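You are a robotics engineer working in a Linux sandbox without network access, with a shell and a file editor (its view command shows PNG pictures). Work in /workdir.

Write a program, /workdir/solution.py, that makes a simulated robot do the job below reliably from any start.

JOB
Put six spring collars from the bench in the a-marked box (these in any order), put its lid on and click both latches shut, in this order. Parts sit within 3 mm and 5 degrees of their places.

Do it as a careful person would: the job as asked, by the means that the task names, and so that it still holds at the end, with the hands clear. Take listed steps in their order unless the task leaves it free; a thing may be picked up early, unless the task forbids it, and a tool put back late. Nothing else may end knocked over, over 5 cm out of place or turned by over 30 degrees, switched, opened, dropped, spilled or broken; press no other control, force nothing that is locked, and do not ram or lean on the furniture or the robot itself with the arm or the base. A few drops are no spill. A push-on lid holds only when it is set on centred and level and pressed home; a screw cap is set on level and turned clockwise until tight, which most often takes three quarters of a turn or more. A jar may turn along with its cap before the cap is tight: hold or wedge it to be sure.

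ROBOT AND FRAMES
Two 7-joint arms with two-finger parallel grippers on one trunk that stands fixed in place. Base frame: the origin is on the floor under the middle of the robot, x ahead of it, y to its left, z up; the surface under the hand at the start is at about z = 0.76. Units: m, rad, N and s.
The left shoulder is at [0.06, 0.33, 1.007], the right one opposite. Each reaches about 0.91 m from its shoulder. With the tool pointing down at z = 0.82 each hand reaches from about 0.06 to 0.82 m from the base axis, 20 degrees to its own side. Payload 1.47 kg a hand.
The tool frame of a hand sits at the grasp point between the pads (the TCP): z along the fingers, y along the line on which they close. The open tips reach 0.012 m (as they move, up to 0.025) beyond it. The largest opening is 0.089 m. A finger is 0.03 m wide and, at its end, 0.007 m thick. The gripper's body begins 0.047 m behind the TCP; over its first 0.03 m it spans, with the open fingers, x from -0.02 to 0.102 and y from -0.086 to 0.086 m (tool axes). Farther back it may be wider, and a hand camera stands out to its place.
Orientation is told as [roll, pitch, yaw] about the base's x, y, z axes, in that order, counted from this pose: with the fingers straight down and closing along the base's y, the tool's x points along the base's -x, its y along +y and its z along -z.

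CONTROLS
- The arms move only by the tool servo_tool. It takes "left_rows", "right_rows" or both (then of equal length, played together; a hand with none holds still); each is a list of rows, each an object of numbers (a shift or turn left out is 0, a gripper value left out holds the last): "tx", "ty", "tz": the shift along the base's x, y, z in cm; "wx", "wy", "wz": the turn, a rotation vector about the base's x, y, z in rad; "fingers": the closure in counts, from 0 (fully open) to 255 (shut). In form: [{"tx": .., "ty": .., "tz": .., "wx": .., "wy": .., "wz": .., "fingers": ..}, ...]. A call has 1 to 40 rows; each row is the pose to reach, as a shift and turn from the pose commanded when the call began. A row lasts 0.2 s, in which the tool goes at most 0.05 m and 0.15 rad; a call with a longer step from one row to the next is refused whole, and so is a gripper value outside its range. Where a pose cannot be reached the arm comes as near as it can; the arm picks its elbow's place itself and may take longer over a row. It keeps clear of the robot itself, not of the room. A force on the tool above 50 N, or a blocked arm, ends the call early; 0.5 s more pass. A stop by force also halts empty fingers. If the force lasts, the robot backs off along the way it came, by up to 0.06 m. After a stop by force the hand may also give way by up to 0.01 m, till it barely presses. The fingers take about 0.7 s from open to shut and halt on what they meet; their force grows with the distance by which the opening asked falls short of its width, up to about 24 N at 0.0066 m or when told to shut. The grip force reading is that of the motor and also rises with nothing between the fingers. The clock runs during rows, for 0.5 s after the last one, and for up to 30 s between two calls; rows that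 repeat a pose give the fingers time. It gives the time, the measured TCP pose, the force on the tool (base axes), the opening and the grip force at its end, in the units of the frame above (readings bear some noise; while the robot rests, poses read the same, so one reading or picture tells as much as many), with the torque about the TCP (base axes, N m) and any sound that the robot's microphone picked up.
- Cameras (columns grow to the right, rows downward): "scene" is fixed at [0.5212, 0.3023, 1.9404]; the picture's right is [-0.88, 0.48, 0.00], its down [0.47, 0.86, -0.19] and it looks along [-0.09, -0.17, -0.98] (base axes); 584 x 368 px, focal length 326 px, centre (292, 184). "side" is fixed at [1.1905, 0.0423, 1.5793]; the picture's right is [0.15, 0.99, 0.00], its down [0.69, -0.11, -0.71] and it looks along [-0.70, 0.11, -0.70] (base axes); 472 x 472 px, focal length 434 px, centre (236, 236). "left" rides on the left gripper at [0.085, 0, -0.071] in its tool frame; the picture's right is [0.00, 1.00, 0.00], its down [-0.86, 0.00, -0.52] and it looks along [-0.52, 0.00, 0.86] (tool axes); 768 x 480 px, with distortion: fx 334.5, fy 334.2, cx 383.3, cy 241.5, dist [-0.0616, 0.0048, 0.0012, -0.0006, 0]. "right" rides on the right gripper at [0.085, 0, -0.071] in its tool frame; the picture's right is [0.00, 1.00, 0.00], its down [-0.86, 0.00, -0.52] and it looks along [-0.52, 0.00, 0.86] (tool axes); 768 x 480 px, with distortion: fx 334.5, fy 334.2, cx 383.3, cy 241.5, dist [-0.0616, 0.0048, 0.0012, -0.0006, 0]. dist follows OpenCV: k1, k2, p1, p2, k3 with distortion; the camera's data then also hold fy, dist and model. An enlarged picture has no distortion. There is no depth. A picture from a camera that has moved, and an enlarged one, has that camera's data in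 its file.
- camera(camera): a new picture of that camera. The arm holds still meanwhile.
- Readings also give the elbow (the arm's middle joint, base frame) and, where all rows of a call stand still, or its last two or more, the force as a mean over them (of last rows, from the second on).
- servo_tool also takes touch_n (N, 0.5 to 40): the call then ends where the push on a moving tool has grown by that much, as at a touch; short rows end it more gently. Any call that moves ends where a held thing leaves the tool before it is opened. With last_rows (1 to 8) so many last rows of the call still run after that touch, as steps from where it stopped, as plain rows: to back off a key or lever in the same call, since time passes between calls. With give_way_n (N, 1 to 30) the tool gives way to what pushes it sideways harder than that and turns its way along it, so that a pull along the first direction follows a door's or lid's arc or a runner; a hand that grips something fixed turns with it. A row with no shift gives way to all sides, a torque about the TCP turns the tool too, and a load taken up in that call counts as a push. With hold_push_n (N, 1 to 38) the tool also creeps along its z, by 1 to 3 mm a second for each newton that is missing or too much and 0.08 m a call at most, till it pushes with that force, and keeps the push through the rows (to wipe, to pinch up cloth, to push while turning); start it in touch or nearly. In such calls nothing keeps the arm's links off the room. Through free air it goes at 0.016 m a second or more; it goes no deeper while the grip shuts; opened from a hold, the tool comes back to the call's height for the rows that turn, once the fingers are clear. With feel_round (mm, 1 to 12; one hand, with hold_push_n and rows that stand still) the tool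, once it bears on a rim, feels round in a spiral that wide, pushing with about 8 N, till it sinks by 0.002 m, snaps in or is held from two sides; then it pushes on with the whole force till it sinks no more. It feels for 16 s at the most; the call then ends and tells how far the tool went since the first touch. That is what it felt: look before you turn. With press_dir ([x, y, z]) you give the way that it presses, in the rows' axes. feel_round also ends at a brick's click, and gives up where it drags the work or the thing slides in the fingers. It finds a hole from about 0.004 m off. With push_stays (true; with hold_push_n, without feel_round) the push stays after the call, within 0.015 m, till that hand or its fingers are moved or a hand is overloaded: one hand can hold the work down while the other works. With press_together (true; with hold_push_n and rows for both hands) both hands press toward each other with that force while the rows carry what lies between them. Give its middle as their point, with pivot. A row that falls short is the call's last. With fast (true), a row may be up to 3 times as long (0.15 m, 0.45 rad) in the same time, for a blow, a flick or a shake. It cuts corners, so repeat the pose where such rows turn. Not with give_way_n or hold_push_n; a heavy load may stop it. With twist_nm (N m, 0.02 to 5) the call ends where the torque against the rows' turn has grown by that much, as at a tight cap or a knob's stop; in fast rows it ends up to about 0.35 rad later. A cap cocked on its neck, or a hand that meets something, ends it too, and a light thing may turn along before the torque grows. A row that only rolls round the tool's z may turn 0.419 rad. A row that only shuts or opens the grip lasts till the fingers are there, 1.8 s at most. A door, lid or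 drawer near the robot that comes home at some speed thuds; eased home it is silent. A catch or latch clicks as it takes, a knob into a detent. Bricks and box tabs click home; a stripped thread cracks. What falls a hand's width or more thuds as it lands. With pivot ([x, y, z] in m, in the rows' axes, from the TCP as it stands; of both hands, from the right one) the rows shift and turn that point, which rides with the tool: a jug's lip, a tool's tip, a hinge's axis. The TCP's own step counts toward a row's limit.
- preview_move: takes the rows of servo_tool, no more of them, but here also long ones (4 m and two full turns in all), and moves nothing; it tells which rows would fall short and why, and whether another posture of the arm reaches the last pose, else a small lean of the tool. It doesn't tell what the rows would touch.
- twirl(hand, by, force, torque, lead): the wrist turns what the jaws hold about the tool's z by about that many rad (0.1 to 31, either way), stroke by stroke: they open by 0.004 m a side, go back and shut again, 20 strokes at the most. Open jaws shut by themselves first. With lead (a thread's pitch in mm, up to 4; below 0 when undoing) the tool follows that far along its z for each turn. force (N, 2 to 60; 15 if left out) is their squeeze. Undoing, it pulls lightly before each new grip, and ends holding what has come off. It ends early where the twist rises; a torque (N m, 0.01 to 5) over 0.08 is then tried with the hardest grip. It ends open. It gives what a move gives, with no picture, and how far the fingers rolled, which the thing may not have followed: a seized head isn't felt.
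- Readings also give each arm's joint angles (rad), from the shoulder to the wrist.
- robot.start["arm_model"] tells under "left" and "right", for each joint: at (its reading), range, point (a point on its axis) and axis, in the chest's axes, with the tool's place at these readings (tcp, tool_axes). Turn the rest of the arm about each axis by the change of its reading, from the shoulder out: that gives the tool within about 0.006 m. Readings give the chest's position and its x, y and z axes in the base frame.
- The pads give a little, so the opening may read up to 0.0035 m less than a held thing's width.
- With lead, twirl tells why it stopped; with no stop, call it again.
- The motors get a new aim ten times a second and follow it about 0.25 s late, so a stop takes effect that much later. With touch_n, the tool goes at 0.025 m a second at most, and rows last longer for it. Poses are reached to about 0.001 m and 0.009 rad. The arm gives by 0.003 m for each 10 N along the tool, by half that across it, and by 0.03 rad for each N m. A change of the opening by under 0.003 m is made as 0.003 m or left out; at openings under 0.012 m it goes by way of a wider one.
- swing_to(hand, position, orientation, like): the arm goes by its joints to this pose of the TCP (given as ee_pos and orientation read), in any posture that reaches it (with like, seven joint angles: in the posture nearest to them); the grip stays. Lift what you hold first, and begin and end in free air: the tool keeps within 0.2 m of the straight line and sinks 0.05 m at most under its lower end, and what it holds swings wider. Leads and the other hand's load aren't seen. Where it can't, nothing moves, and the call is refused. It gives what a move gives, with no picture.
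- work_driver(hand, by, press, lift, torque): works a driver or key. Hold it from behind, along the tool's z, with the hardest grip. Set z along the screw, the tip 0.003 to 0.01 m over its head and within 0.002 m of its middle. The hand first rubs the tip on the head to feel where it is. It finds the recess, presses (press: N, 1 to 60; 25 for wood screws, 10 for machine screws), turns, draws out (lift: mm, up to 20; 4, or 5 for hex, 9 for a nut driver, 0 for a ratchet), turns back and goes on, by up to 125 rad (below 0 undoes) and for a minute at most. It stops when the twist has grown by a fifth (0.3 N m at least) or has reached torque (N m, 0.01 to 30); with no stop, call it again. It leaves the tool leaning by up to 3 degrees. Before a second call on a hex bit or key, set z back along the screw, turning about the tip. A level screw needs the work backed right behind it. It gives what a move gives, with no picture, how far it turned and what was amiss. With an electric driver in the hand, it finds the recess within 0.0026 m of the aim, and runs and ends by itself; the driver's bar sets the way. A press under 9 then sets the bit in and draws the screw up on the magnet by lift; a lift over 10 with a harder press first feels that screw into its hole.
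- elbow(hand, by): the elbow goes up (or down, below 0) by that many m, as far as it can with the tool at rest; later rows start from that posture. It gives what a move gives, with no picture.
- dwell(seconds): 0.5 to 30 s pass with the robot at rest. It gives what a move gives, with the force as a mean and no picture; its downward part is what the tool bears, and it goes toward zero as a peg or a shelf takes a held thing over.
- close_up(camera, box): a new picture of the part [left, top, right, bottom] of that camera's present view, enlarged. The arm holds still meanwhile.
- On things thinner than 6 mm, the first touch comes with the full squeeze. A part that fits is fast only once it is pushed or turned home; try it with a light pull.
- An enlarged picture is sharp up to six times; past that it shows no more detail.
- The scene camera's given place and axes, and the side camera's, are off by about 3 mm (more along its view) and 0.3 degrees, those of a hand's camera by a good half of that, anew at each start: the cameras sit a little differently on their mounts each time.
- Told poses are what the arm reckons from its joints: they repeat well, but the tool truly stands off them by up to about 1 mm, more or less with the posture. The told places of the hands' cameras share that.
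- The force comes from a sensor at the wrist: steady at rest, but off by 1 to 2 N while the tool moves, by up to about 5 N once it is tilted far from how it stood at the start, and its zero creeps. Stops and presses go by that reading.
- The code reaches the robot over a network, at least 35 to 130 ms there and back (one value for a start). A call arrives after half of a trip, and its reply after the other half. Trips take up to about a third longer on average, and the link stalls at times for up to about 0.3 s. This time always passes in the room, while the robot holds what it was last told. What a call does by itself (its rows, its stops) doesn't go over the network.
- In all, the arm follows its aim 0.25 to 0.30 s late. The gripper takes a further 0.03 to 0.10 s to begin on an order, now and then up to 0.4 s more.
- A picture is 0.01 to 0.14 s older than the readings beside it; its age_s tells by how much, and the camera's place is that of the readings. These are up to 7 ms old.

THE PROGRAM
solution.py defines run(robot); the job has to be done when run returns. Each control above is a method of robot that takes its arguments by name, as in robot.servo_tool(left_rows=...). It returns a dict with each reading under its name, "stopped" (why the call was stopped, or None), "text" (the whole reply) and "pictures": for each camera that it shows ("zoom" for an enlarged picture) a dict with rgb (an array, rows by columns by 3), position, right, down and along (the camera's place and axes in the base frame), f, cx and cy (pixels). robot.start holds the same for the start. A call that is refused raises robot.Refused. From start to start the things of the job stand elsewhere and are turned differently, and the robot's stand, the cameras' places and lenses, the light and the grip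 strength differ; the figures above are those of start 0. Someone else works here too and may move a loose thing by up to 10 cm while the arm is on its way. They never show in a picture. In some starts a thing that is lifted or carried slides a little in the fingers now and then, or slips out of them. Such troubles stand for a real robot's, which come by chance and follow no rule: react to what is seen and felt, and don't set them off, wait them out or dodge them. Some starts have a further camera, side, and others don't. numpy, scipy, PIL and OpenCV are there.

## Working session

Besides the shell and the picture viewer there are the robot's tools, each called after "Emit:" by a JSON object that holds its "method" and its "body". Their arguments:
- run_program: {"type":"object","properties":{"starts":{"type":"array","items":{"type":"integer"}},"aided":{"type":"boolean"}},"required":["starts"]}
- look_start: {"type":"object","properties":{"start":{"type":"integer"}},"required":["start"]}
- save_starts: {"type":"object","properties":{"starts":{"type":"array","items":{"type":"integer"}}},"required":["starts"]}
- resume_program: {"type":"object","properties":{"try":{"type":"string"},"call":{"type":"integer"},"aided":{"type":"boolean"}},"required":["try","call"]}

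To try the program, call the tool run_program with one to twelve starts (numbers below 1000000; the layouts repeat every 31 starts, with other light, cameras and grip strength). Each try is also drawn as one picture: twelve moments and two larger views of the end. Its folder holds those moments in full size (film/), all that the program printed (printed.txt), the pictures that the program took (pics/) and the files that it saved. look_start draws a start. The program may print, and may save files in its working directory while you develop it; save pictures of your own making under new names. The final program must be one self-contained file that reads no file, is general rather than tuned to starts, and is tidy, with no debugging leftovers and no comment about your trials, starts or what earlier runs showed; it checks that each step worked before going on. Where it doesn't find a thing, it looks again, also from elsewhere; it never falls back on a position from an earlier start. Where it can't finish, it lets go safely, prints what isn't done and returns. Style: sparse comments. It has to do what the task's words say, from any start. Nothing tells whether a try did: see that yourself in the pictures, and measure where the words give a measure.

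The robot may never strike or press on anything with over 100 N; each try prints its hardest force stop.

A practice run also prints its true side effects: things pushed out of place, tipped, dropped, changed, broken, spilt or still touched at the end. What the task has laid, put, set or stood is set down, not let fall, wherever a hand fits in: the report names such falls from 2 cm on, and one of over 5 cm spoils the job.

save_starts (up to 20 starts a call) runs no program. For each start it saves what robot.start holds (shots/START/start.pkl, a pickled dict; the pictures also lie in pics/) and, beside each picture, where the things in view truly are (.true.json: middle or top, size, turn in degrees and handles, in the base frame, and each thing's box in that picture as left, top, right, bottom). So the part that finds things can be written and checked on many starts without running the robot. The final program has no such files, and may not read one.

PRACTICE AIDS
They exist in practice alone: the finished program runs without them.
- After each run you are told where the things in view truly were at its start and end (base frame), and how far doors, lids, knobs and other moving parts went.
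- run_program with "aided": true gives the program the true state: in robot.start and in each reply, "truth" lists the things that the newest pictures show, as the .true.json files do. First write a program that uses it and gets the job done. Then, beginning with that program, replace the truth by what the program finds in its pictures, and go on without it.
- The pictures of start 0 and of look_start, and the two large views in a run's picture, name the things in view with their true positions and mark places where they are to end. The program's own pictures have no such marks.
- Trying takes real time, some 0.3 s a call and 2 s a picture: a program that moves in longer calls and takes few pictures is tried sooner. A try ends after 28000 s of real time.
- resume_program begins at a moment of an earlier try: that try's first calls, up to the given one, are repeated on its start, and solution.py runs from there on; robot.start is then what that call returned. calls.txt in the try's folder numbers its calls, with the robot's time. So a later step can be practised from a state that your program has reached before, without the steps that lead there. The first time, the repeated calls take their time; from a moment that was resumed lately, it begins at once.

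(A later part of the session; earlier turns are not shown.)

```bash
cd /workdir; cat src/i_latch.py; cat dev/wrap.py
```

```text
    # -------- latches

    def latch(self, end):
        """The middle of a latch's hinge, with x pointing away from the box."""
        frame = self.room.box._replace(yaw=self.room.box.yaw + np.pi * end)
        return frame._replace(at=to_world(frame, [HINGE_OUT, 0, HINGE_Z]))

    def measure_covered_box(self, arm):
        self.use(arm)
        lid = self.measure(arm, LID, self.seated_lid(), both_ways=True)
        print('covered', (1000 * to_local(self.seated_lid(), lid.at)).round(1), np.degrees(lid.tilt[:2]).round(1))
        if not lies_seated(lid):
            raise Hitch('the lid does not lie level on the box')
        self.room.box = alike(Thing(flat(lid.at), lid.yaw, 1), self.room.box)

    def confirm_covered_box(self, arm):
        lid = self.seated_lid()
        fit = fit_outline(arm.picture(), LID, lid, share=0.3)
        print('confirm', (1000 * to_local(lid, fit.at)).round(1), round(fit.score, 2))
        if fit.score < 0.4 or apart(fit, lid) > 0.008:
            raise Hitch('the box is not where it should be')

    def flick_at(self, latch, side, lean):
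        """The shut fingertips' upper edge goes under the hanging flap and carries it round onto the lid."""
        R = attitude(latch.yaw + np.pi + side, lean)
        edge = R @ [0.015, 0.007 * np.clip(4 * side, -1, 1), tip_reach(0)]
        along = np.clip(side, -1, 1) * (FLAP_HALF - 0.01)

        def edge_at(out, up):
            return Pose(to_world(latch, [out, along, up]) - edge, R)
        under = edge_at(0.006, -0.034)
        back = shifted(under, 0.006 * unit(latch.yaw) - 0.06 * R[:, 2])
        above = at_height(shifted(back, 0.006 * unit(latch.yaw)), under.p[2] + 0.09)
        sweep = [edge_at(FLAP_ARC * np.sin(a), -FLAP_ARC * np.cos(a)) for a in deg(np.arange(25, 169, 11))]
        return Flick(above, between(above, back, 0.02) + between(back, under, 0.015),
                     [edge_at(0.005, -0.029), edge_at(0.005, -0.025), *sweep], [edge_at(0.015, 0.03), edge_at(0.025, 0.06)])

    def flick_plans(self, arm, latch, spare=0.008):
        options = itertools.product(deg([0, 15, -15, 30, -30, 45, -45, 55, -55, 63, -63]), deg([60, 67, 53, 75]))
        for side, lean in sorted(options, key=lambda option: abs(option[0]) + 8 * abs(option[1] - deg(60))):
            flick = self.flick_at(latch, side, lean)
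            poses = [flick.above, *flick.way_in, *flick.sweep[1:-2:2], *flick.way_out]
            if all(arm.reaches(pose, spare) and arm.spare(pose) < 0.3 for pose in poses):
                points = np.vstack([pose.p + SHUT_HAND @ pose.R.T for pose in poses])
                if (self.room.box_distance(points, flaps=False).min() > 0.004 and self.room.block_distance(points).min() > 0.02
                        and self.room.link_clearance(arm, poses) > 0.02):
                    yield flick

    def pinch_plans(self, arm, latch):
        """One finger in the lid's groove and the other outside the flap, as upright as the reach allows."""
        for lean in deg([0, 8, -8, 16, -16, 24, -24]):
            aim = flat(to_world(latch, [-0.007, 0, 0])) + (GROOVE + 0.015 * abs(np.sin(lean))) * UP
            poses = [Pose(aim - tip_reach(PINCH_GAP) * R[:, 2], R) for R in (attitude(latch.yaw + s, lean) for s in deg([90, -90]))]
            for pose in sorted(poses, key=lambda pose: abs(arm.posture(pose)[1])):
                if arm.reaches(shifted(pose, 0.015 * UP), 0.005):
                    yield pose

    def pinching_arm(self, end):
        plans = [(arm, next(self.pinch_plans(arm, self.latch(end)), None)) for arm in (self.left, self.right)]
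        costs = {arm: 1 + pose.R[2, 2] + 0.005 * (arm is not self.working) for arm, pose in plans if pose is not None}
        return min(costs, key=costs.get, default=None)

    def flick(self, end):
        """Swings the flap up; False if neither hand gets at it."""
        for arm in (self.left, self.right):
            if any(self.flick_plans(arm, self.latch(end))):
                self.measure_covered_box(arm)
                for flick in self.flick_plans(arm, self.latch(end)):
                    way = self.way(arm, flick.above, 0, then=flick.way_in + flick.sweep[::3])
                    if way is not None:
                        print('flick', arm.side, end, np.degrees(wrap(heading_and_lean(flick.above.R)[0] - self.latch(end).yaw - np.pi)).round(), np.degrees(np.arccos(-flick.above.R[2, 2])).round())
                        arm.follow(way, 0)
                        self.confirm_covered_box(arm)
                        arm.follow(flick.way_in + flick.way_in[-1:])
                        arm.follow(flick.sweep, touch_n=12)
                        arm.follow(flick.way_out)
                        return True
        return False

    def pinch(self, arm, pose):
        self.go(arm, arm.pulled_in(shifted(pose, 0.035 * UP), 0.002), PINCH_GAP)
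        self.confirm_covered_box(arm)
        arm.follow([shifted(pose, 0.015 * UP)] * 2)
        felt = arm.touch(shifted(pose, -0.005 * UP), 3)
        print('pinch touch', felt, round(1000 * (arm.pose.p[2] - pose.p[2]), 1), np.degrees(np.linalg.norm(heading_and_lean(pose.R)[1])).round())
        if not felt or arm.pose.p[2] > pose.p[2] + 0.006:
            raise Hitch('the fingers did not find the groove in the lid')
        arm.press(10)
        arm.grip(0)
        print('pinch', arm.side, 'gap', arm.gap, 'climb', round(1000 * (arm.pose.p[2] - pose.p[2]), 1), arm.clicked, arm.read('contact_force'))

    def unpinch(self, arm):
        arm.grip(max(arm.gap, 0.026) + 0.008)
        self.rise(arm)

    def turn_box(self, end):
        """Turns and draws the box, by the least that lets a hand get at this latch."""
        box, home = self.room.box, self.box_home
        nearer = unit(bearing(self.left.shoulder - home.at))
        options = itertools.product(deg([0, 10, -10, 18, -18, 26, -26, 35, -35]), (0, 0.02, 0.04))
        for spin, pull in sorted(options, key=lambda option: abs(option[0]) + 8 * option[1]):
            goal = self.room.box = Thing(home.at + pull * nearer, home.yaw + spin, 1)
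            helps = (self.pinching_arm(end) is not None and not np.allclose([*goal.at, goal.yaw], [*box.at, box.yaw], atol=0.012)
                     and any(any(self.flick_plans(arm, self.latch(end), 0.015)) for arm in (self.left, self.right)))
            self.room.box = box
            if helps:
                print('turn box', np.degrees(spin).round(), pull)
                return self.drag_box(1 - end, goal)
        raise Hitch('a latch is out of reach')

    def drag_box(self, end, goal):
        arm = self.pinching_arm(end) or self.left
        self.measure_covered_box(arm)
        box = self.room.box

        def carried(pose, share):
            spin = turn(UP * share * (goal.yaw - box.yaw))
            return Pose(box.at + share * (goal.at - box.at) + spin @ (pose.p - box.at), spin @ pose.R)
        pose = next((pose for pose in self.pinch_plans(arm, self.latch(end)) if arm.reaches(carried(pose, 1))), None)
        if pose is None:
            raise Hitch('the box is out of reach')
        self.pinch(arm, pose)
        arm.follow([carried(arm.pose, share) for share in np.linspace(0.1, 1, 10)], touch_n=25)
        self.room.box = goal
        self.unpinch(arm)

    def shut_latch(self, end):
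        if self.pinching_arm(end) is None or not self.flick(end):
            self.turn_box(end)
            if not self.flick(end):
                raise Hitch('no hand gets at the latch')
        arm = self.pinching_arm(end) or self.left
        self.measure_covered_box(arm)
        pose = next(self.pinch_plans(arm, self.latch(end)), None)
        if pose is None:
            raise Hitch('the latch is out of reach')
        arm.clicked = False
        self.pinch(arm, pose)
        shut = arm.clicked
        self.unpinch(arm)
        if not shut:
            raise Hitch('the latch did not click')

    def shut_latches(self):
        self.box_home = self.room.box
        for end in sorted((0, 1), key=lambda end: self.latch(end).at[0]):
            self.attempt(lambda: self.shut_latch(end), 4)
        if apart(self.room.box, self.box_home) > 0.025 or abs(self.room.box.yaw - self.box_home.yaw) > deg(15):
            self.attempt(lambda: self.drag_box(1 - end, self.box_home), 2)


# ================= development log (not part of the final program)
import pickle as _pickle, time as _time, traceback as _tb, sys as _sys
np.set_printoptions(precision=4, suppress=True, linewidth=200)
_run = run
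class _Spy:
    def __init__(s, robot):
        s._r = robot; s.start = robot.start; s.Refused = robot.Refused; s.n = 0; s.state = {k: v for k, v in robot.start.items() if k != 'pictures'}
        s.seen = s._things(robot.start); s.log = open('log.txt', 'w'); s.cpu = _time.process_time()
        s.say('start', s.seen)
    def say(s, *a): print(*a, file=s.log, flush=True)
    def _things(s, rep):
        out = []
        for t in rep.get('truth') or []:
            if 'centre' not in t: continue
            n = t['name']
            if n == 'spring collar': out.append(('C', *t['centre'], t['yaw'], t['tilt']))
            elif n == 'A-marked box': out.append(('BOX', *t['centre'], t['yaw'], t['tilt']))
            elif n == 'A-marked box lid': out.append(('LID', *t['centre'], t['yaw'], t['tilt']))
            elif 'box' in n and 'latch' in n: out.append((n.split()[-2], t['now']))
        return out
    def __getattr__(s, name):
        def call(**kw):
            cpu = _time.process_time() - s.cpu
            who = '<'.join(f.name for f in _tb.extract_stack()[-2:0:-1] if f.filename == _tb.extract_stack()[-1].filename and f.name not in ('servo', 'follow', 'attempt', 'run', 'move', '<listcomp>', 'next_collar', 'pack_collars'))
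            s.n += 1
            try: rep = getattr(s._r, name)(**kw)
            except s.Refused as e:
                s.say(s.n, who, name, 'REFUSED', e); raise
            s.state.update({k: v for k, v in rep.items() if k != 'pictures'})
            h = 'left' if 'left_rows' in kw or 'left' in (kw.get('camera'), kw.get('hand')) else 'right'
            extra = [l for l in rep['text'].split('\n') if l and not l.startswith(('left_', 'right_', 'chest', 'time', 'stopped', 'left joints', 'right joints'))]
            st = s.state
            if name == 'preview_move':
                if 'fall short' in rep['text']: s.say(s.n, who, 'PREVIEW', rep['text'][:260])
            elif name in ('camera', 'close_up'):
                pic = list(rep['pictures'].values())[0]
                _pickle.dump(dict(pic={k: v for k, v in pic.items() if k != 'rgb'}, cam=kw['camera'], state=dict(st), who=who), open(f'v{s.n:03d}.pkl', 'wb'))
                cv2.imwrite(f'v{s.n:03d}.png', pic['rgb'][:, :, ::-1])
                s.say(s.n, '%.1f' % st['time'], who, kw['camera'])
            else:
                s.say(s.n, '%.1f' % st['time'], who, h[0], len(kw.get(h + '_rows', [])), st[h + '_ee_pos'], 'F', st[h + '_contact_force'], 'gap', st[h + '_finger_gap'],
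                      'q', ' '.join('%.1f' % q for q in st[h + '_joint angles']), 'ez %.2f' % st[h + '_elbow'][2], ('TOUCH' if 'changed by as much as was asked' in rep['stopped'] else 'STOP ' + rep['stopped'][:300]) if rep.get('stopped') else '', extra or '', 'cpu %.1f' % cpu if cpu > 1 else '')
            if rep.get('truth') is not None:
                now = s._things(rep); new = [t for t in now if not any(t[0] == u[0] and np.allclose(t[1:4], u[1:4], atol=0.0015) and np.allclose(t[4:], u[4:], atol=1.5) for u in s.seen)]
                if new: s.say('      truth', *new)
                s.seen = (new + s.seen)[:40] if not any(t[0] != 'C' for t in new) else new + [u for u in s.seen if u[0] == 'C' or u[0] not in [t[0] for t in new]]
            s.cpu = _time.process_time()
            return rep
        return call
def run(robot):
    spy = _Spy(robot)
    class Tee:
        def write(s, x): spy.log.write(x if x == '\n' else ' ## ' + x); out.write(x)
        def flush(s): out.flush()
    out = _sys.stdout; _sys.stdout = Tee()
    try: _run(spy)
    finally: _sys.stdout = out
```

```bash
cd /workdir; cat src/b_vision.py src/c_outline.py
```

```text
# ---------------------------------------------------------------- pictures

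def project(pic, points):
    d = np.asarray(points, float) - pic['position']
    depth = d @ pic['along']
    x, y = (d @ pic[k] / np.maximum(depth, 1e-3) for k in ('right', 'down'))
    r2 = x * x + y * y
    if pic.get('dist') is not None:
        k1, k2, p1, p2, k3 = pic['dist']
        gain = 1 + r2 * (k1 + r2 * (k2 + r2 * k3))
        x, y = (x * gain + 2 * p1 * x * y + p2 * (r2 + 2 * x * x),
                y * gain + 2 * p2 * x * y + p1 * (r2 + 2 * y * y))
    uv = np.stack([pic['f'] * x + pic['cx'], pic.get('fy', pic['f']) * y + pic['cy']], -1) - 0.5
    return np.where(((depth > 1e-3) & (r2 < 4))[..., None], uv, -1e4)


def bilinear(image, uv):
    uv = np.asarray(uv)
    values = ndimage.map_coordinates(image, [uv[..., 1].ravel(), uv[..., 0].ravel()], order=1, cval=np.nan)
    return values.reshape(uv.shape[:-1])


def grey(pic):
    """Brightness, with NaN where the camera sees its own fingers."""
    if 'grey' not in pic:
        image = pic['rgb'].astype(np.float32).mean(2)
        hidden = np.zeros(image.shape, np.uint8)
        for part in pic.get('fingers', ()):
            uv = project(pic, part)
            uv = uv[uv[:, 0] > -1e4]
            if len(uv) > 2:
                cv2.fillConvexPoly(hidden, cv2.convexHull(np.round(uv).astype(np.int32)), 1)
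        image[hidden > 0] = np.nan
        pic['grey'] = image
    return pic['grey']


class TopView:
    """A picture resampled on a level plane: columns run along x, rows along y."""

    def __init__(self, pic, centre, half, z, res):
        self.pic, self.z, self.res = pic, z, res
        self.corner = np.asarray(centre[:2], float) - half
        xs, ys = (self.corner[k] + res * np.arange(int(2 * half[k] / res)) for k in (0, 1))
        self.points = np.stack(np.broadcast_arrays(xs[None, :], ys[:, None], z), -1)
        self.uv = project(pic, self.points).astype(np.float32)
        shrink = res * pic['f'] / np.linalg.norm(np.append(centre[:2], z) - pic['position'])
        source = cv2.GaussianBlur(grey(pic), (0, 0), 0.4 * shrink) if shrink > 1.5 else grey(pic)
        self.image = self.resample(source)
        self.seen = np.isfinite(self.image)

    def resample(self, image):
        return cv2.remap(image, self.uv, None, cv2.INTER_LINEAR, borderValue=np.nan)

    def cell(self, points):
        eye = self.pic['position']
        scale = (eye[2] - self.z) / (eye[2] - points[..., 2:])
        return (eye[:2] + (points[..., :2] - eye[:2]) * scale - self.corner) / self.res


def peaks(score, size, most, least):
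    rows, cols = np.nonzero((score == ndimage.maximum_filter(score, size)) & (score > least))
    order = np.argsort(-score[rows, cols])[:most]
    return list(zip(rows[order], cols[order]))


# ---------------------------------------------------------------- collars

def circle(radius, z, n=48):
    a = np.linspace(0, 2 * np.pi, n, endpoint=False)
    return np.stack([radius * np.cos(a), radius * np.sin(a), np.full(n, z)], 1)


def handle_wires(shift=0.0):
    wires = []
    for side, stem_z, loop_z in ((-1, 0.780, 0.763), (1, 0.763, 0.780)):
        root, tip = np.array([0.025, side * 0.011]), np.array([0.094, side * 0.044])
        across = shift * np.array([-side * 0.43, 0.9])
        wires.append([[*(root + (tip - root) * k + across), z]
                      for z, start, n in ((stem_z, 0.15, 18), (loop_z, 0.58, 8))
                      for k in np.linspace(start, 0.95, n)])
    return np.array(wires)


COIL = np.stack([circle(RING, z) for z in (0.764, 0.769, 0.775, 0.780)])
HANDLES = handle_wires()


def wire_evidence(view):
    """How strongly each cell stands out from the bench round it, 0 to 1."""
    image = np.where(view.seen, view.image, np.median(view.image[view.seen]))
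    step = 0.003 / view.res
    small = cv2.resize(image, None, fx=1 / step, fy=1 / step, interpolation=cv2.INTER_NEAREST)
    ground = cv2.medianBlur(small.astype(np.uint8), 17).astype(np.float32)
    ground = cv2.resize(ground, image.shape[::-1], interpolation=cv2.INTER_LINEAR)
    rise = (image - ground) / (12 + 0.45 * ground)
    return np.where(view.seen, np.clip(np.maximum(rise, -rise - 0.3), 0, 1), np.nan).astype(np.float32)


def seen_mean(values, least=0.4):
    seen = np.isfinite(values)
    return np.where(seen, values, 0).sum(-1) / np.maximum(seen.sum(-1), least * values.shape[-1])


def coil_score(view, evidence, centres):
    def level(points):
        return bilinear(evidence, view.cell(centres[:, None, None, :] + points))
    coil = level(COIL).mean(1)
    inside = level(np.stack([circle(RING - 0.0055, z) for z in (0.762, 0.781)])).min(1)
    outside = level(np.stack([circle(RING + 0.0055, z) for z in (0.762, 0.781)])).min(1)
    return seen_mean(coil - 0.5 * (inside + outside), 0.7)


def handle_score(view, evidence, centre, yaws):
    spin = Rotation.from_rotvec(np.outer(yaws, UP)).as_matrix()

    def level(shift):
        return bilinear(evidence, view.cell(centre + np.einsum('aij,hkj->ahki', spin, handle_wires(shift))))
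    wire = np.maximum(level(-0.001), level(0.001))
    each = seen_mean(wire - np.minimum(level(-0.006), level(0.006)), 0.6)
    return 0.5 * (each.mean(1) + each.min(1))


def find_collars(pic, centre, half, res=0.001, least=0.5):
    """Collars lying on the bench; `at` is the middle of the coil and `yaw` points between the handles."""
    view = TopView(pic, centre, np.asarray(half), 0.772, res)
    if view.seen.mean() < 0.02:
        return []
    evidence = wire_evidence(view)
    n = int(0.042 / res)
    r = res * np.hypot(*np.mgrid[-n:n + 1, -n:n + 1])
    ring, beside = abs(r - RING) < 0.0035, (r < 0.019) | ((r > 0.035) & (r < 0.041))
    kernel = (ring / ring.sum() - beside / beside.sum()).astype(np.float32)
    rough = cv2.filter2D(np.nan_to_num(evidence), -1, kernel, borderType=cv2.BORDER_CONSTANT)
    grid = np.array([(x, y, 0.0) for x in range(-3, 4) for y in range(-3, 4)])
    found = []
    for row, col in peaks(rough, int(0.03 / res), 16, 0.12):
        at = flat(view.points[row, col])
        for step in (0.0012, 0.0003):
            scores = coil_score(view, evidence, at + grid * step)
            at, coil = at + grid[scores.argmax()] * step, scores.max()
        yaws = deg(np.arange(0, 360, 1.5))
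        scores = ndimage.gaussian_filter1d(handle_score(view, evidence, at, yaws), 0.8, mode='wrap')
        found.append(Thing(at, wrap(yaws[scores.argmax()]), np.sqrt(max(coil, 0) * max(scores.max(), 0))))
    return distinct(collar for collar in found if collar.score > least)


def covers(collar, other):
    x, y, _ = to_local(collar, other.at)
    return apart(collar, other) < 0.045 or (0 < x < 0.1 and abs(y) < 0.05 and other.score < collar.score - 0.12)


def distinct(collars):
    kept = []
    for collar in sorted(collars, key=lambda c: -c.score):
        if not any(covers(other, collar) for other in kept):
            kept.append(collar)
    return kept




# ---------------------------------------------------------------- box and lid

class Shape:
    """A rounded oblong outline; from outside, an edge shows `skirt` lower than its top."""

    def __init__(self, name, half, radius, top, skirt, notch=0.0):
        self.name, self.half, self.radius, self.top, self.skirt = name, np.array(half), radius, top, skirt
        a = np.linspace(0, 2 * np.pi, 144, endpoint=False)
        rough = np.stack([np.cos(a), np.sin(a), 0 * a], 1) * [*half, 0]
        rough /= abs(rough[:, :2] / half).max(1, keepdims=True)
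        core = np.clip(rough, [*(radius - self.half), 0], [*(self.half - radius), 0])
        normals = (rough - core) / np.linalg.norm(rough - core, axis=1, keepdims=True)
        points = core + radius * normals
        keep = abs(points[:, 1]) >= notch
        self.points, self.normals = points[keep], normals[keep]

    def outside(self, local):
        """Signed distance from the outline, seen from above."""
        q = abs(local[..., :2]) - self.half + self.radius
        return np.linalg.norm(np.maximum(q, 0), axis=-1) + np.minimum(q.max(-1), 0) - self.radius


BOX = Shape('box', (0.135, 0.097), 0.033, RIM - 0.001, 0.002)
LID = Shape('lid', (0.139, 0.1015), 0.037, BENCH + LID_HEIGHT - 0.001, 0.014, notch=0.05)


def edge_offsets(pic, points, normals, up, span, step):
    """Where brightness falls along each normal, and by what share; NaN where it can't be seen."""
    offsets = step * np.arange(-round(span / step) - 2, round(span / step) + 3)
    lines = (points[:, None, None] + normals[:, None, None] * offsets[:, None, None]
             + np.cross(up, normals)[:, None, None] * np.linspace(-0.003, 0.003, 5)[:, None])
    profile = np.median(bilinear(grey(pic), project(pic, lines)), axis=2)
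    seen = np.isfinite(profile).all(1)
    profile = ndimage.gaussian_filter1d(np.nan_to_num(profile), 0.7, axis=1)
    fall = profile[:, :-2] - profile[:, 2:]
    top = 1 + (fall * (1 - 0.5 * (offsets[1:-1] / span) ** 2))[:, 1:-1].argmax(1)
    rows = np.arange(len(top))
    before, peak, after = (fall[rows, top + k] for k in (-1, 0, 1))
    fine = np.clip(0.5 * (after - before) / np.maximum(2 * peak - before - after, 1e-3), -0.5, 0.5)
    return np.where(seen, offsets[top + 1] + step * fine, np.nan), peak / (profile[rows, top + 1] + 10)


def robust_solve(matrix, values, scale):
    solution = np.zeros(matrix.shape[1])
    for width in (8, 4, 2, 1, 1, 1):
        weight = 1 / (1 + ((values - matrix @ solution) / (width * scale)) ** 2) ** 2
        normal = matrix.T @ (matrix * weight[:, None]) + 0.02 * np.eye(len(solution))
        solution = np.linalg.solve(normal, matrix.T @ (values * weight))
    return solution


def fit_outline(pic, shape, guess, span=0.012, share=0.7, free=False):
    """Fits the outline near a guess, if `free` also in height and tilt; scores the share that lies on an edge."""
    step = max(0.0005, 0.7 * np.linalg.norm(guess.at + UP * shape.top - pic['position']) / pic['f'])
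    unknowns = np.array([1, 1, 1, 10, 10, 10, 0.05] if free else [1, 1, 0, 0, 0, 10, 0.2])
    fit, grown = guess._replace(score=0.0), 0.0
    for reach in (span,) * (1 + 2 * free) + (span / 2, 0.003, 0.003):
        centre, R = fit.at + UP * shape.top, axes(fit)
        normals, up = shape.normals @ R.T, R[:, 2]
        arms = shape.points @ R.T + grown * normals
        facing = ((pic['position'] - centre - arms) * normals).sum(1) > 0
        points = centre + arms - np.outer(shape.skirt * facing, up)
        offset, fall = edge_offsets(pic, points, normals, up, max(reach, 3 * step), step)
        seen = np.isfinite(offset)
        edge = seen & (fall > 0.05)
        if edge.sum() < 25:
            return fit
        rays = points - pic['position']
        apparent = normals - np.outer((rays * normals).sum(1) / (rays @ up), up)
        matrix = np.column_stack([apparent, np.cross(arms, apparent), np.ones(len(arms))])[edge]
        change = unknowns * robust_solve(matrix * unknowns, offset[edge], max(step, reach / 6))
        yaw, tilt = yaw_and_tilt(turn(change[3:6]) @ R)
        fit = Thing(fit.at + change[:3], yaw, 0.0, tilt)
        grown = np.clip(grown + change[6], -step - 0.001, step + 0.001)
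    agree = abs(offset[edge] - matrix[:, :6] @ change[:6]) < 0.0005 + step
    pinned = np.linalg.eigvalsh(matrix[agree, :2].T @ matrix[agree, :2])[0]
    return fit._replace(score=min(1.0, pinned / 8) * agree.sum() / max(seen.sum(), share * len(seen)))


def find_outline(pic, shape, near, half, free=False):
    """The best match for the outline within a region, at about the height and tilt of `near`."""
    res, n = 0.004, 50
    view = TopView(pic, near.at, np.asarray(half) + 0.16, shape.top + near.at[2], res)
    if view.seen.mean() < 0.03:
        return near._replace(score=0.0)
    level = np.log(cv2.medianBlur(np.nan_to_num(view.image).astype(np.float32), 3) + 20)
    slopes = [np.nan_to_num(np.where(ndimage.binary_erosion(view.seen, iterations=2), g, 0))
              for g in np.gradient(level)[::-1]]
    gain = 1 / (np.hypot(*slopes) + 0.08)
    slopes = [cv2.GaussianBlur((g * gain).astype(np.float32), (0, 0), 1.2 + free) for g in slopes]
    centre, yaws, scores = near.at + shape.top * UP, deg(np.arange(0, 180, 4)), []
    for yaw in yaws:
        R = axes(near._replace(yaw=yaw))
        cells = view.cell(centre + shape.points @ R.T) - view.cell(centre)
        cols, rows = np.clip(np.round(cells), -n, n).astype(int).T + n
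        scores.append(0)
        for slope, part in zip(slopes, (shape.normals @ R.T).T):
            kernel = np.zeros((2 * n + 1, 2 * n + 1), np.float32)
            np.add.at(kernel, (rows, cols), -part / len(part))
            scores[-1] += cv2.filter2D(slope, -1, kernel, borderType=cv2.BORDER_CONSTANT)
    scores = np.array(scores)
    guesses = [near._replace(at=view.points[row, col] - shape.top * UP, yaw=yaws[scores[:, row, col].argmax()])
               for row, col in peaks(scores.max(0), 5, 6, 0.04)]
    return best([near._replace(score=0.0)] + [fit_outline(pic, shape, guess, 0.012 * (1 + free), free=free) for guess in guesses])


def blueness(pic, shape, thing):
    """The tint just inside an outline: the lid is bluer than the box."""
    uv = project(pic, to_world(thing, shape.points - 0.005 * shape.normals) + shape.top * UP)
    uv = uv[np.isfinite(bilinear(grey(pic), uv))]
    red, blue = (bilinear(pic['rgb'][:, :, k] + 5.0, uv) for k in (0, 2))
    return np.median(np.log(blue / red)) if len(uv) else np.nan


def blocked_ground(pics):
    """Bench cells under the tall blue block: those whose whole column looks blue from everywhere."""
    cells = np.stack(np.meshgrid(np.arange(0.2, 1.05, 0.015), np.arange(-0.9, 0.9, 0.015), 0), -1).reshape(-1, 3)
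    blue_votes, other_votes = np.zeros((2, len(cells)))
    for pic in pics:
        red, green, blue = cv2.GaussianBlur(pic['rgb'], (0, 0), 1.5).astype(np.float32).transpose(2, 0, 1)
        patches, _ = cv2.findContours(((blue > 1.6 * red + 15) & (blue > 1.25 * green + 10)).astype(np.uint8),
                                      cv2.RETR_EXTERNAL, cv2.CHAIN_APPROX_SIMPLE)
        mask = np.zeros(red.shape, np.float32)
        for patch in patches:
            if cv2.contourArea(patch) > 300:
                cv2.fillConvexPoly(mask, cv2.convexHull(patch), 1)
        mask[np.isnan(grey(pic)) | ((mask == 0) & (red > 95))] = np.nan
        for z in (0.78, 0.87, 0.96):
            seen = bilinear(mask, project(pic, cells + z * UP))
            blue_votes += seen > 0.5
            other_votes += seen < 0.5
    return cells[(blue_votes >= 2) & (other_votes <= 0.25 * blue_votes)]
```

```bash
cd /workdir; cut -c1-230 runs/031_start13/log.txt | head -90
```

```text
start [('BOX', 0.595, 0.048, 0.848, -87.0, 0), ('LID', 0.594, 0.049, 0.933, -87.0, 0), ('rear', 165.0)]
1 344.8 resumed_job scene
2 344.8 resumed_job side
3 344.8 resumed_job left
4 344.8 resumed_job right
6 347.8 go<look_down<measure<measure_covered_box<flick<shut_latch<<lambda><shut_latches l 6 [0.608, 0.083, 1.0447] F [1.1, -0.2, 2.2] gap 0.0329 q 0.1 0.6 0.1 1.1 0.5 1.6 -1.8 ez 1.23   
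7 347.8 picture<look_down<measure<measure_covered_box<flick<shut_latch<<lambda><shut_latches left
9 352.7 go<look_down<measure<measure_covered_box<flick<shut_latch<<lambda><shut_latches l 20 [0.5819, 0.0319, 1.0455] F [-1.0, 0.6, -0.8] gap 0.0329 q 0.9 0.5 -0.4 1.2 -0.2 1.5 1.0 ez 1.24   
10 354.5 go<look_down<measure<measure_covered_box<flick<shut_latch<<lambda><shut_latches l 6 [0.5739, 0.0176, 1.0445] F [-2.0, 0.8, -1.9] gap 0.0329 q 1.1 0.6 -0.5 1.1 -0.3 1.5 1.7 ez 1.23   
11 354.5 picture<look_down<measure<measure_covered_box<flick<shut_latch<<lambda><shut_latches left
 ## covered ##   ## [-0.5 -1.8 -2.9] ##   ## [0.1 0.1]
 ## flick ##   ## left ##   ## 0 ##   ## 0.0 ##   ## 60.0
13 360.0 flick<shut_latch<<lambda><shut_latches l 22 [0.5785, 0.2747, 1.0017] F [1.5, -0.9, 1.9] gap 0.0 q 0.2 0.3 -0.5 1.9 1.1 1.5 -2.1 ez 1.28   
14 361.5 flick<shut_latch<<lambda><shut_latches l 4 [0.5784, 0.2858, 0.9772] F [1.6, -1.0, 2.0] gap 0.0 q 0.2 0.4 -0.5 1.8 1.1 1.6 -2.3 ez 1.27   
15 361.5 picture<confirm_covered_box<flick<shut_latch<<lambda><shut_latches left
      truth ('front', 165.0)
 ## confirm ##   ## [3.2 1.7 0. ] ##   ## 0.93
16 364.2 flick<shut_latch<<lambda><shut_latches l 10 [0.5827, 0.2213, 0.8878] F [1.6, -0.9, 1.9] gap 0.0 q 0.2 0.5 -0.4 1.9 1.3 1.4 -2.4 ez 1.25   
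17 368.2 flick<shut_latch<<lambda><shut_latches l 16 [0.583, 0.2269, 0.9445] F [-1.8, 6.7, 6.5] gap 0.0 q 0.2 0.4 -0.5 1.9 1.2 1.4 -2.3 ez 1.26   
      truth ('front', 40.5)
18 369.0 flick<shut_latch<<lambda><shut_latches l 1 [0.5844, 0.2247, 0.9455] F [-2.1, 12.0, 12.3] gap 0.0 q 0.2 0.4 -0.4 1.9 1.2 1.4 -2.3 ez 1.26   
      truth ('BOX', 0.596, 0.046, 0.848, -87.0, 0) ('LID', 0.595, 0.047, 0.933, -87.0, 0) ('front', 37.0)
19 370.2 flick<shut_latch<<lambda><shut_latches l 2 [0.5798, 0.2311, 0.9743] F [1.6, -0.8, 2.1] gap 0.0 q 0.2 0.3 -0.5 1.9 1.2 1.5 -2.2 ez 1.27   
      truth ('front', 33.4)
20 371.2 flick<shut_latch<<lambda><shut_latches l 2 [0.5816, 0.2421, 0.9809] F [1.6, -1.0, 1.8] gap 0.0 q 0.2 0.3 -0.5 1.9 1.1 1.5 -2.2 ez 1.27   
22 373.5 go<look_down<measure<measure_covered_box<shut_latch<<lambda><shut_latches l 8 [0.6101, 0.0815, 1.0452] F [1.0, -0.2, 2.4] gap 0.0 q 0.4 0.6 -0.4 1.1 0.7 1.7 -1.9 ez 1.22   
23 373.5 picture<look_down<measure<measure_covered_box<shut_latch<<lambda><shut_latches left
25 378.5 go<look_down<measure<measure_covered_box<shut_latch<<lambda><shut_latches l 20 [0.5824, 0.0311, 1.0458] F [-1.4, 0.6, -0.9] gap 0.0 q 1.2 0.7 -1.0 1.2 0.2 1.5 0.8 ez 1.22   
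26 380.3 go<look_down<measure<measure_covered_box<shut_latch<<lambda><shut_latches l 6 [0.5771, 0.0171, 1.045] F [-2.0, 0.7, -2.0] gap 0.0 q 1.4 0.8 -1.1 1.1 0.2 1.5 1.5 ez 1.19   
27 380.3 picture<look_down<measure<measure_covered_box<shut_latch<<lambda><shut_latches left
 ## covered ##   ## [-2.2 -0.6 -3.1] ##   ## [0.1 0.2]
28 381.9 raise_elbow<way<go<pinch<shut_latch<<lambda><shut_latches l 0 [0.5768, 0.0179, 1.0453] F [-2.0, 0.7, -1.9] gap 0.0 q 1.1 0.6 -0.6 1.1 -0.2 1.5 1.7 ez 1.22   
30 384.6 go<pinch<shut_latch<<lambda><shut_latches l 10 [0.5866, 0.179, 0.9933] F [-0.3, 0.4, 0.8] gap 0.0439 q 0.7 0.3 -0.4 1.7 0.1 1.2 0.3 ez 1.28   
31 384.6 picture<confirm_covered_box<pinch<shut_latch<<lambda><shut_latches left
 ## confirm ##   ## [-0.5 -0.1  0. ] ##   ## 1.0
32 385.7 pinch<shut_latch<<lambda><shut_latches l 2 [0.5862, 0.1782, 0.9724] F [-0.1, 0.1, 0.6] gap 0.0439 q 0.7 0.3 -0.4 1.7 0.1 1.2 0.3 ez 1.27   
33 388.4 touch<pinch<shut_latch<<lambda><shut_latches l 10 [0.5863, 0.1793, 0.9584] F [-1.4, 1.2, 1.7] gap 0.0444 q 0.7 0.3 -0.4 1.7 0.1 1.2 0.3 ez 1.27 TOUCH  
      truth ('front', 39.5)
 ## pinch touch ##   ## True ##   ## 0.2 ##   ## 0.0
34 390.0 press<pinch<shut_latch<<lambda><shut_latches l 5 [0.5867, 0.1792, 0.9577] F [-3.0, 2.4, 10.8] gap 0.0451 q 0.7 0.3 -0.4 1.7 0.1 1.1 0.3 ez 1.27   
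      truth ('front', 41.8)
35 391.2 grip<pinch<shut_latch<<lambda><shut_latches l 1 [0.5869, 0.1815, 0.9679] F [-11.1, 7.9, 26.7] gap 0.0108 q 0.7 0.3 -0.4 1.7 0.1 1.2 0.3 ez 1.27   
      truth ('front', 13.4)
 ## pinch ##   ## left ##   ## gap ##   ## 0.0108 ##   ## climb ##   ## 9.7 ##   ## False ##   ## [-11.1   7.9  26.7]
36 393.4 grip<unpinch<shut_latch<<lambda><shut_latches l 1 [0.5878, 0.1799, 0.9709] F [-0.4, 0.3, 0.4] gap 0.0341 q 0.7 0.3 -0.4 1.7 0.1 1.2 0.3 ez 1.27   
      truth ('front', 22.1)
37 394.4 rise<unpinch<shut_latch<<lambda><shut_latches l 2 [0.5861, 0.1786, 0.9775] F [-0.4, 0.1, 0.4] gap 0.0341 q 0.7 0.3 -0.4 1.7 0.1 1.2 0.3 ez 1.28   
38 395.4 rise<unpinch<shut_latch<<lambda><shut_latches l 2 [0.5878, 0.1799, 0.9968] F [-0.4, 0.1, 0.4] gap 0.0341 q 0.7 0.3 -0.4 1.6 0.1 1.2 0.3 ez 1.28   
 ## the latch did not click; trying again
40 398.1 go<look_down<measure<measure_covered_box<flick<shut_latch<<lambda><shut_latches l 10 [0.5769, 0.0157, 1.0461] F [-1.7, 0.9, -1.9] gap 0.0341 q 1.1 0.6 -0.5 1.1 -0.2 1.6 1.7 ez 1.22   
41 398.1 picture<look_down<measure<measure_covered_box<flick<shut_latch<<lambda><shut_latches left
43 403.1 go<look_down<measure<measure_covered_box<flick<shut_latch<<lambda><shut_latches l 20 [0.6048, 0.0675, 1.0448] F [0.6, 0.0, 1.7] gap 0.0341 q 0.3 0.5 -0.0 1.1 0.3 1.5 -1.1 ez 1.24   
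44 404.9 go<look_down<measure<measure_covered_box<flick<shut_latch<<lambda><shut_latches l 6 [0.6105, 0.0792, 1.0455] F [1.2, -0.1, 2.5] gap 0.0341 q 0.1 0.6 0.1 1.1 0.5 1.6 -1.8 ez 1.23   
45 404.9 picture<look_down<measure<measure_covered_box<flick<shut_latch<<lambda><shut_latches left
 ## covered ##   ## [ 0.1 -0.6 -3.2] ##   ## [0.2 0.1]
 ## flick ##   ## left ##   ## 0 ##   ## 0.0 ##   ## 60.0
47 407.6 flick<shut_latch<<lambda><shut_latches l 8 [0.5819, 0.2848, 0.9773] F [1.6, -0.9, 2.1] gap 0.0 q -0.3 0.3 0.0 1.8 1.0 1.5 -2.2 ez 1.27   
48 407.6 picture<confirm_covered_box<flick<shut_latch<<lambda><shut_latches left
 ## confirm ##   ## [3.2 1.4 0. ] ##   ## 0.93
49 410.3 flick<shut_latch<<lambda><shut_latches l 10 [0.5852, 0.2201, 0.8869] F [1.6, -0.8, 2.0] gap 0.0 q -0.2 0.4 0.0 1.9 1.1 1.3 -2.3 ez 1.25   
50 414.2 flick<shut_latch<<lambda><shut_latches l 16 [0.5854, 0.2222, 0.9414] F [1.3, 3.6, 1.0] gap 0.0 q -0.2 0.3 0.0 1.9 1.1 1.3 -2.2 ez 1.27   
      truth ('LID', 0.596, 0.044, 0.934, -87.0, 0) ('front', 11.7)
51 415.2 flick<shut_latch<<lambda><shut_latches l 2 [0.5834, 0.2355, 0.9815] F [1.5, -0.7, 2.2] gap 0.0 q -0.2 0.3 0.0 1.9 1.1 1.4 -2.2 ez 1.27   
      truth ('front', 14.4)
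53 417.6 go<look_down<measure<measure_covered_box<shut_latch<<lambda><shut_latches l 8 [0.6123, 0.0803, 1.0458] F [1.0, -0.1, 2.7] gap 0.0 q 0.1 0.6 0.1 1.1 0.5 1.6 -1.8 ez 1.22   
54 417.6 picture<look_down<measure<measure_covered_box<shut_latch<<lambda><shut_latches left
56 422.6 go<look_down<measure<measure_covered_box<shut_latch<<lambda><shut_latches l 20 [0.5841, 0.0295, 1.0456] F [-1.4, 0.3, -0.8] gap 0.0 q 0.9 0.5 -0.4 1.2 -0.1 1.5 1.0 ez 1.24   
57 424.7 go<look_down<measure<measure_covered_box<shut_latch<<lambda><shut_latches l 7 [0.5781, 0.0155, 1.0445] F [-1.9, 0.8, -1.6] gap 0.0 q 1.1 0.6 -0.5 1.1 -0.2 1.6 1.7 ez 1.22   
58 424.7 picture<look_down<measure<measure_covered_box<shut_latch<<lambda><shut_latches left
 ## covered ##   ## [-2.4 -0.5 -3. ] ##   ## [0.2 0.2]
60 427.5 go<pinch<shut_latch<<lambda><shut_latches l 10 [0.5872, 0.1766, 0.9938] F [-0.3, 0.4, 0.8] gap 0.0439 q 0.6 0.3 -0.4 1.6 0.1 1.2 0.3 ez 1.28   
61 427.5 picture<confirm_covered_box<pinch<shut_latch<<lambda><shut_latches left
 ## confirm ##   ## [-0.2 -0.6  0. ] ##   ## 0.95
62 428.7 pinch<shut_latch<<lambda><shut_latches l 2 [0.5882, 0.1768, 0.9724] F [-0.5, 0.3, 0.6] gap 0.0439 q 0.6 0.3 -0.4 1.7 0.1 1.2 0.3 ez 1.27   
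63 431.2 touch<pinch<shut_latch<<lambda><shut_latches l 10 [0.5882, 0.1765, 0.9582] F [-0.1, 0.4, 1.2] gap 0.0439 q 0.6 0.3 -0.4 1.7 0.1 1.1 0.3 ez 1.27 TOUCH  
 ## pinch touch ##   ## True ##   ## 0.0 ##   ## 0.0
64 432.8 press<pinch<shut_latch<<lambda><shut_latches l 5 [0.5891, 0.1741, 0.9565] F [-1.1, -1.6, 9.2] gap 0.0451 q 0.6 0.3 -0.4 1.7 0.1 1.1 0.3 ez 1.27   
65 438.4 grip<pinch<shut_latch<<lambda><shut_latches l 1 [0.5897, 0.1772, 0.9598] F [-2.2, 3.0, 13.5] gap 0.0269 q 0.6 0.3 -0.4 1.7 0.1 1.1 0.2 ez 1.27  ['heard: click'] 
      truth ('LID', 0.596, 0.047, 0.933, -87.0, 0) ('front', -0.0)
 ## pinch ##   ## left ##   ## gap ##   ## 0.0269 ##   ## climb ##   ## 1.6 ##   ## True ##   ## [-2.2  3.  13.5]
66 440.4 grip<unpinch<shut_latch<<lambda><shut_latches l 1 [0.5896, 0.1776, 0.9601] F [-0.2, 0.1, 0.7] gap 0.0355 q 0.6 0.3 -0.4 1.7 0.1 1.1 0.2 ez 1.27   
67 441.6 rise<unpinch<shut_latch<<lambda><shut_latches l 3 [0.5881, 0.1766, 0.987] F [-0.4, 0.1, 0.7] gap 0.0355 q 0.6 0.3 -0.4 1.7 0.1 1.2 0.3 ez 1.28   
68 442.6 rise<unpinch<shut_latch<<lambda><shut_latches l 2 [0.5897, 0.1773, 0.997] F [-0.3, 0.1, 0.7] gap 0.0355 q 0.6 0.3 -0.4 1.6 0.1 1.2 0.3 ez 1.28   
70 445.5 go<look_down<measure<measure_covered_box<flick<shut_latch<<lambda><shut_latches l 10 [0.5786, 0.0136, 1.046] F [-1.9, 0.7, -1.5] gap 0.0355 q 1.0 0.6 -0.5 1.1 -0.3 1.6 1.7 ez 1.22   
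71 445.5 picture<look_down<measure<measure_covered_box<flick<shut_latch<<lambda><shut_latches left
73 450.5 go<look_down<measure<measure_covered_box<flick<shut_latch<<lambda><shut_latches l 20 [0.6054, 0.0646, 1.0455] F [0.5, -0.1, 1.8] gap 0.0355 q 0.3 0.5 0.1 1.1 0.3 1.5 -1.1 ez 1.23   
74 452.3 go<look_down<measure<measure_covered_box<flick<shut_latch<<lambda><shut_latches l 6 [0.6122, 0.0778, 1.0455] F [1.1, -0.3, 2.3] gap 0.0355 q 0.1 0.6 0.2 1.1 0.4 1.6 -1.8 ez 1.23   
75 452.3 picture<look_down<measure<measure_covered_box<flick<shut_latch<<lambda><shut_latches left
 ## covered ##   ## [ 2.1 -0.5 -3.1] ##   ## [0.2 0.1]
 ## flick ##   ## left ##   ## 1 ##   ## -55.0 ##   ## 60.0
```

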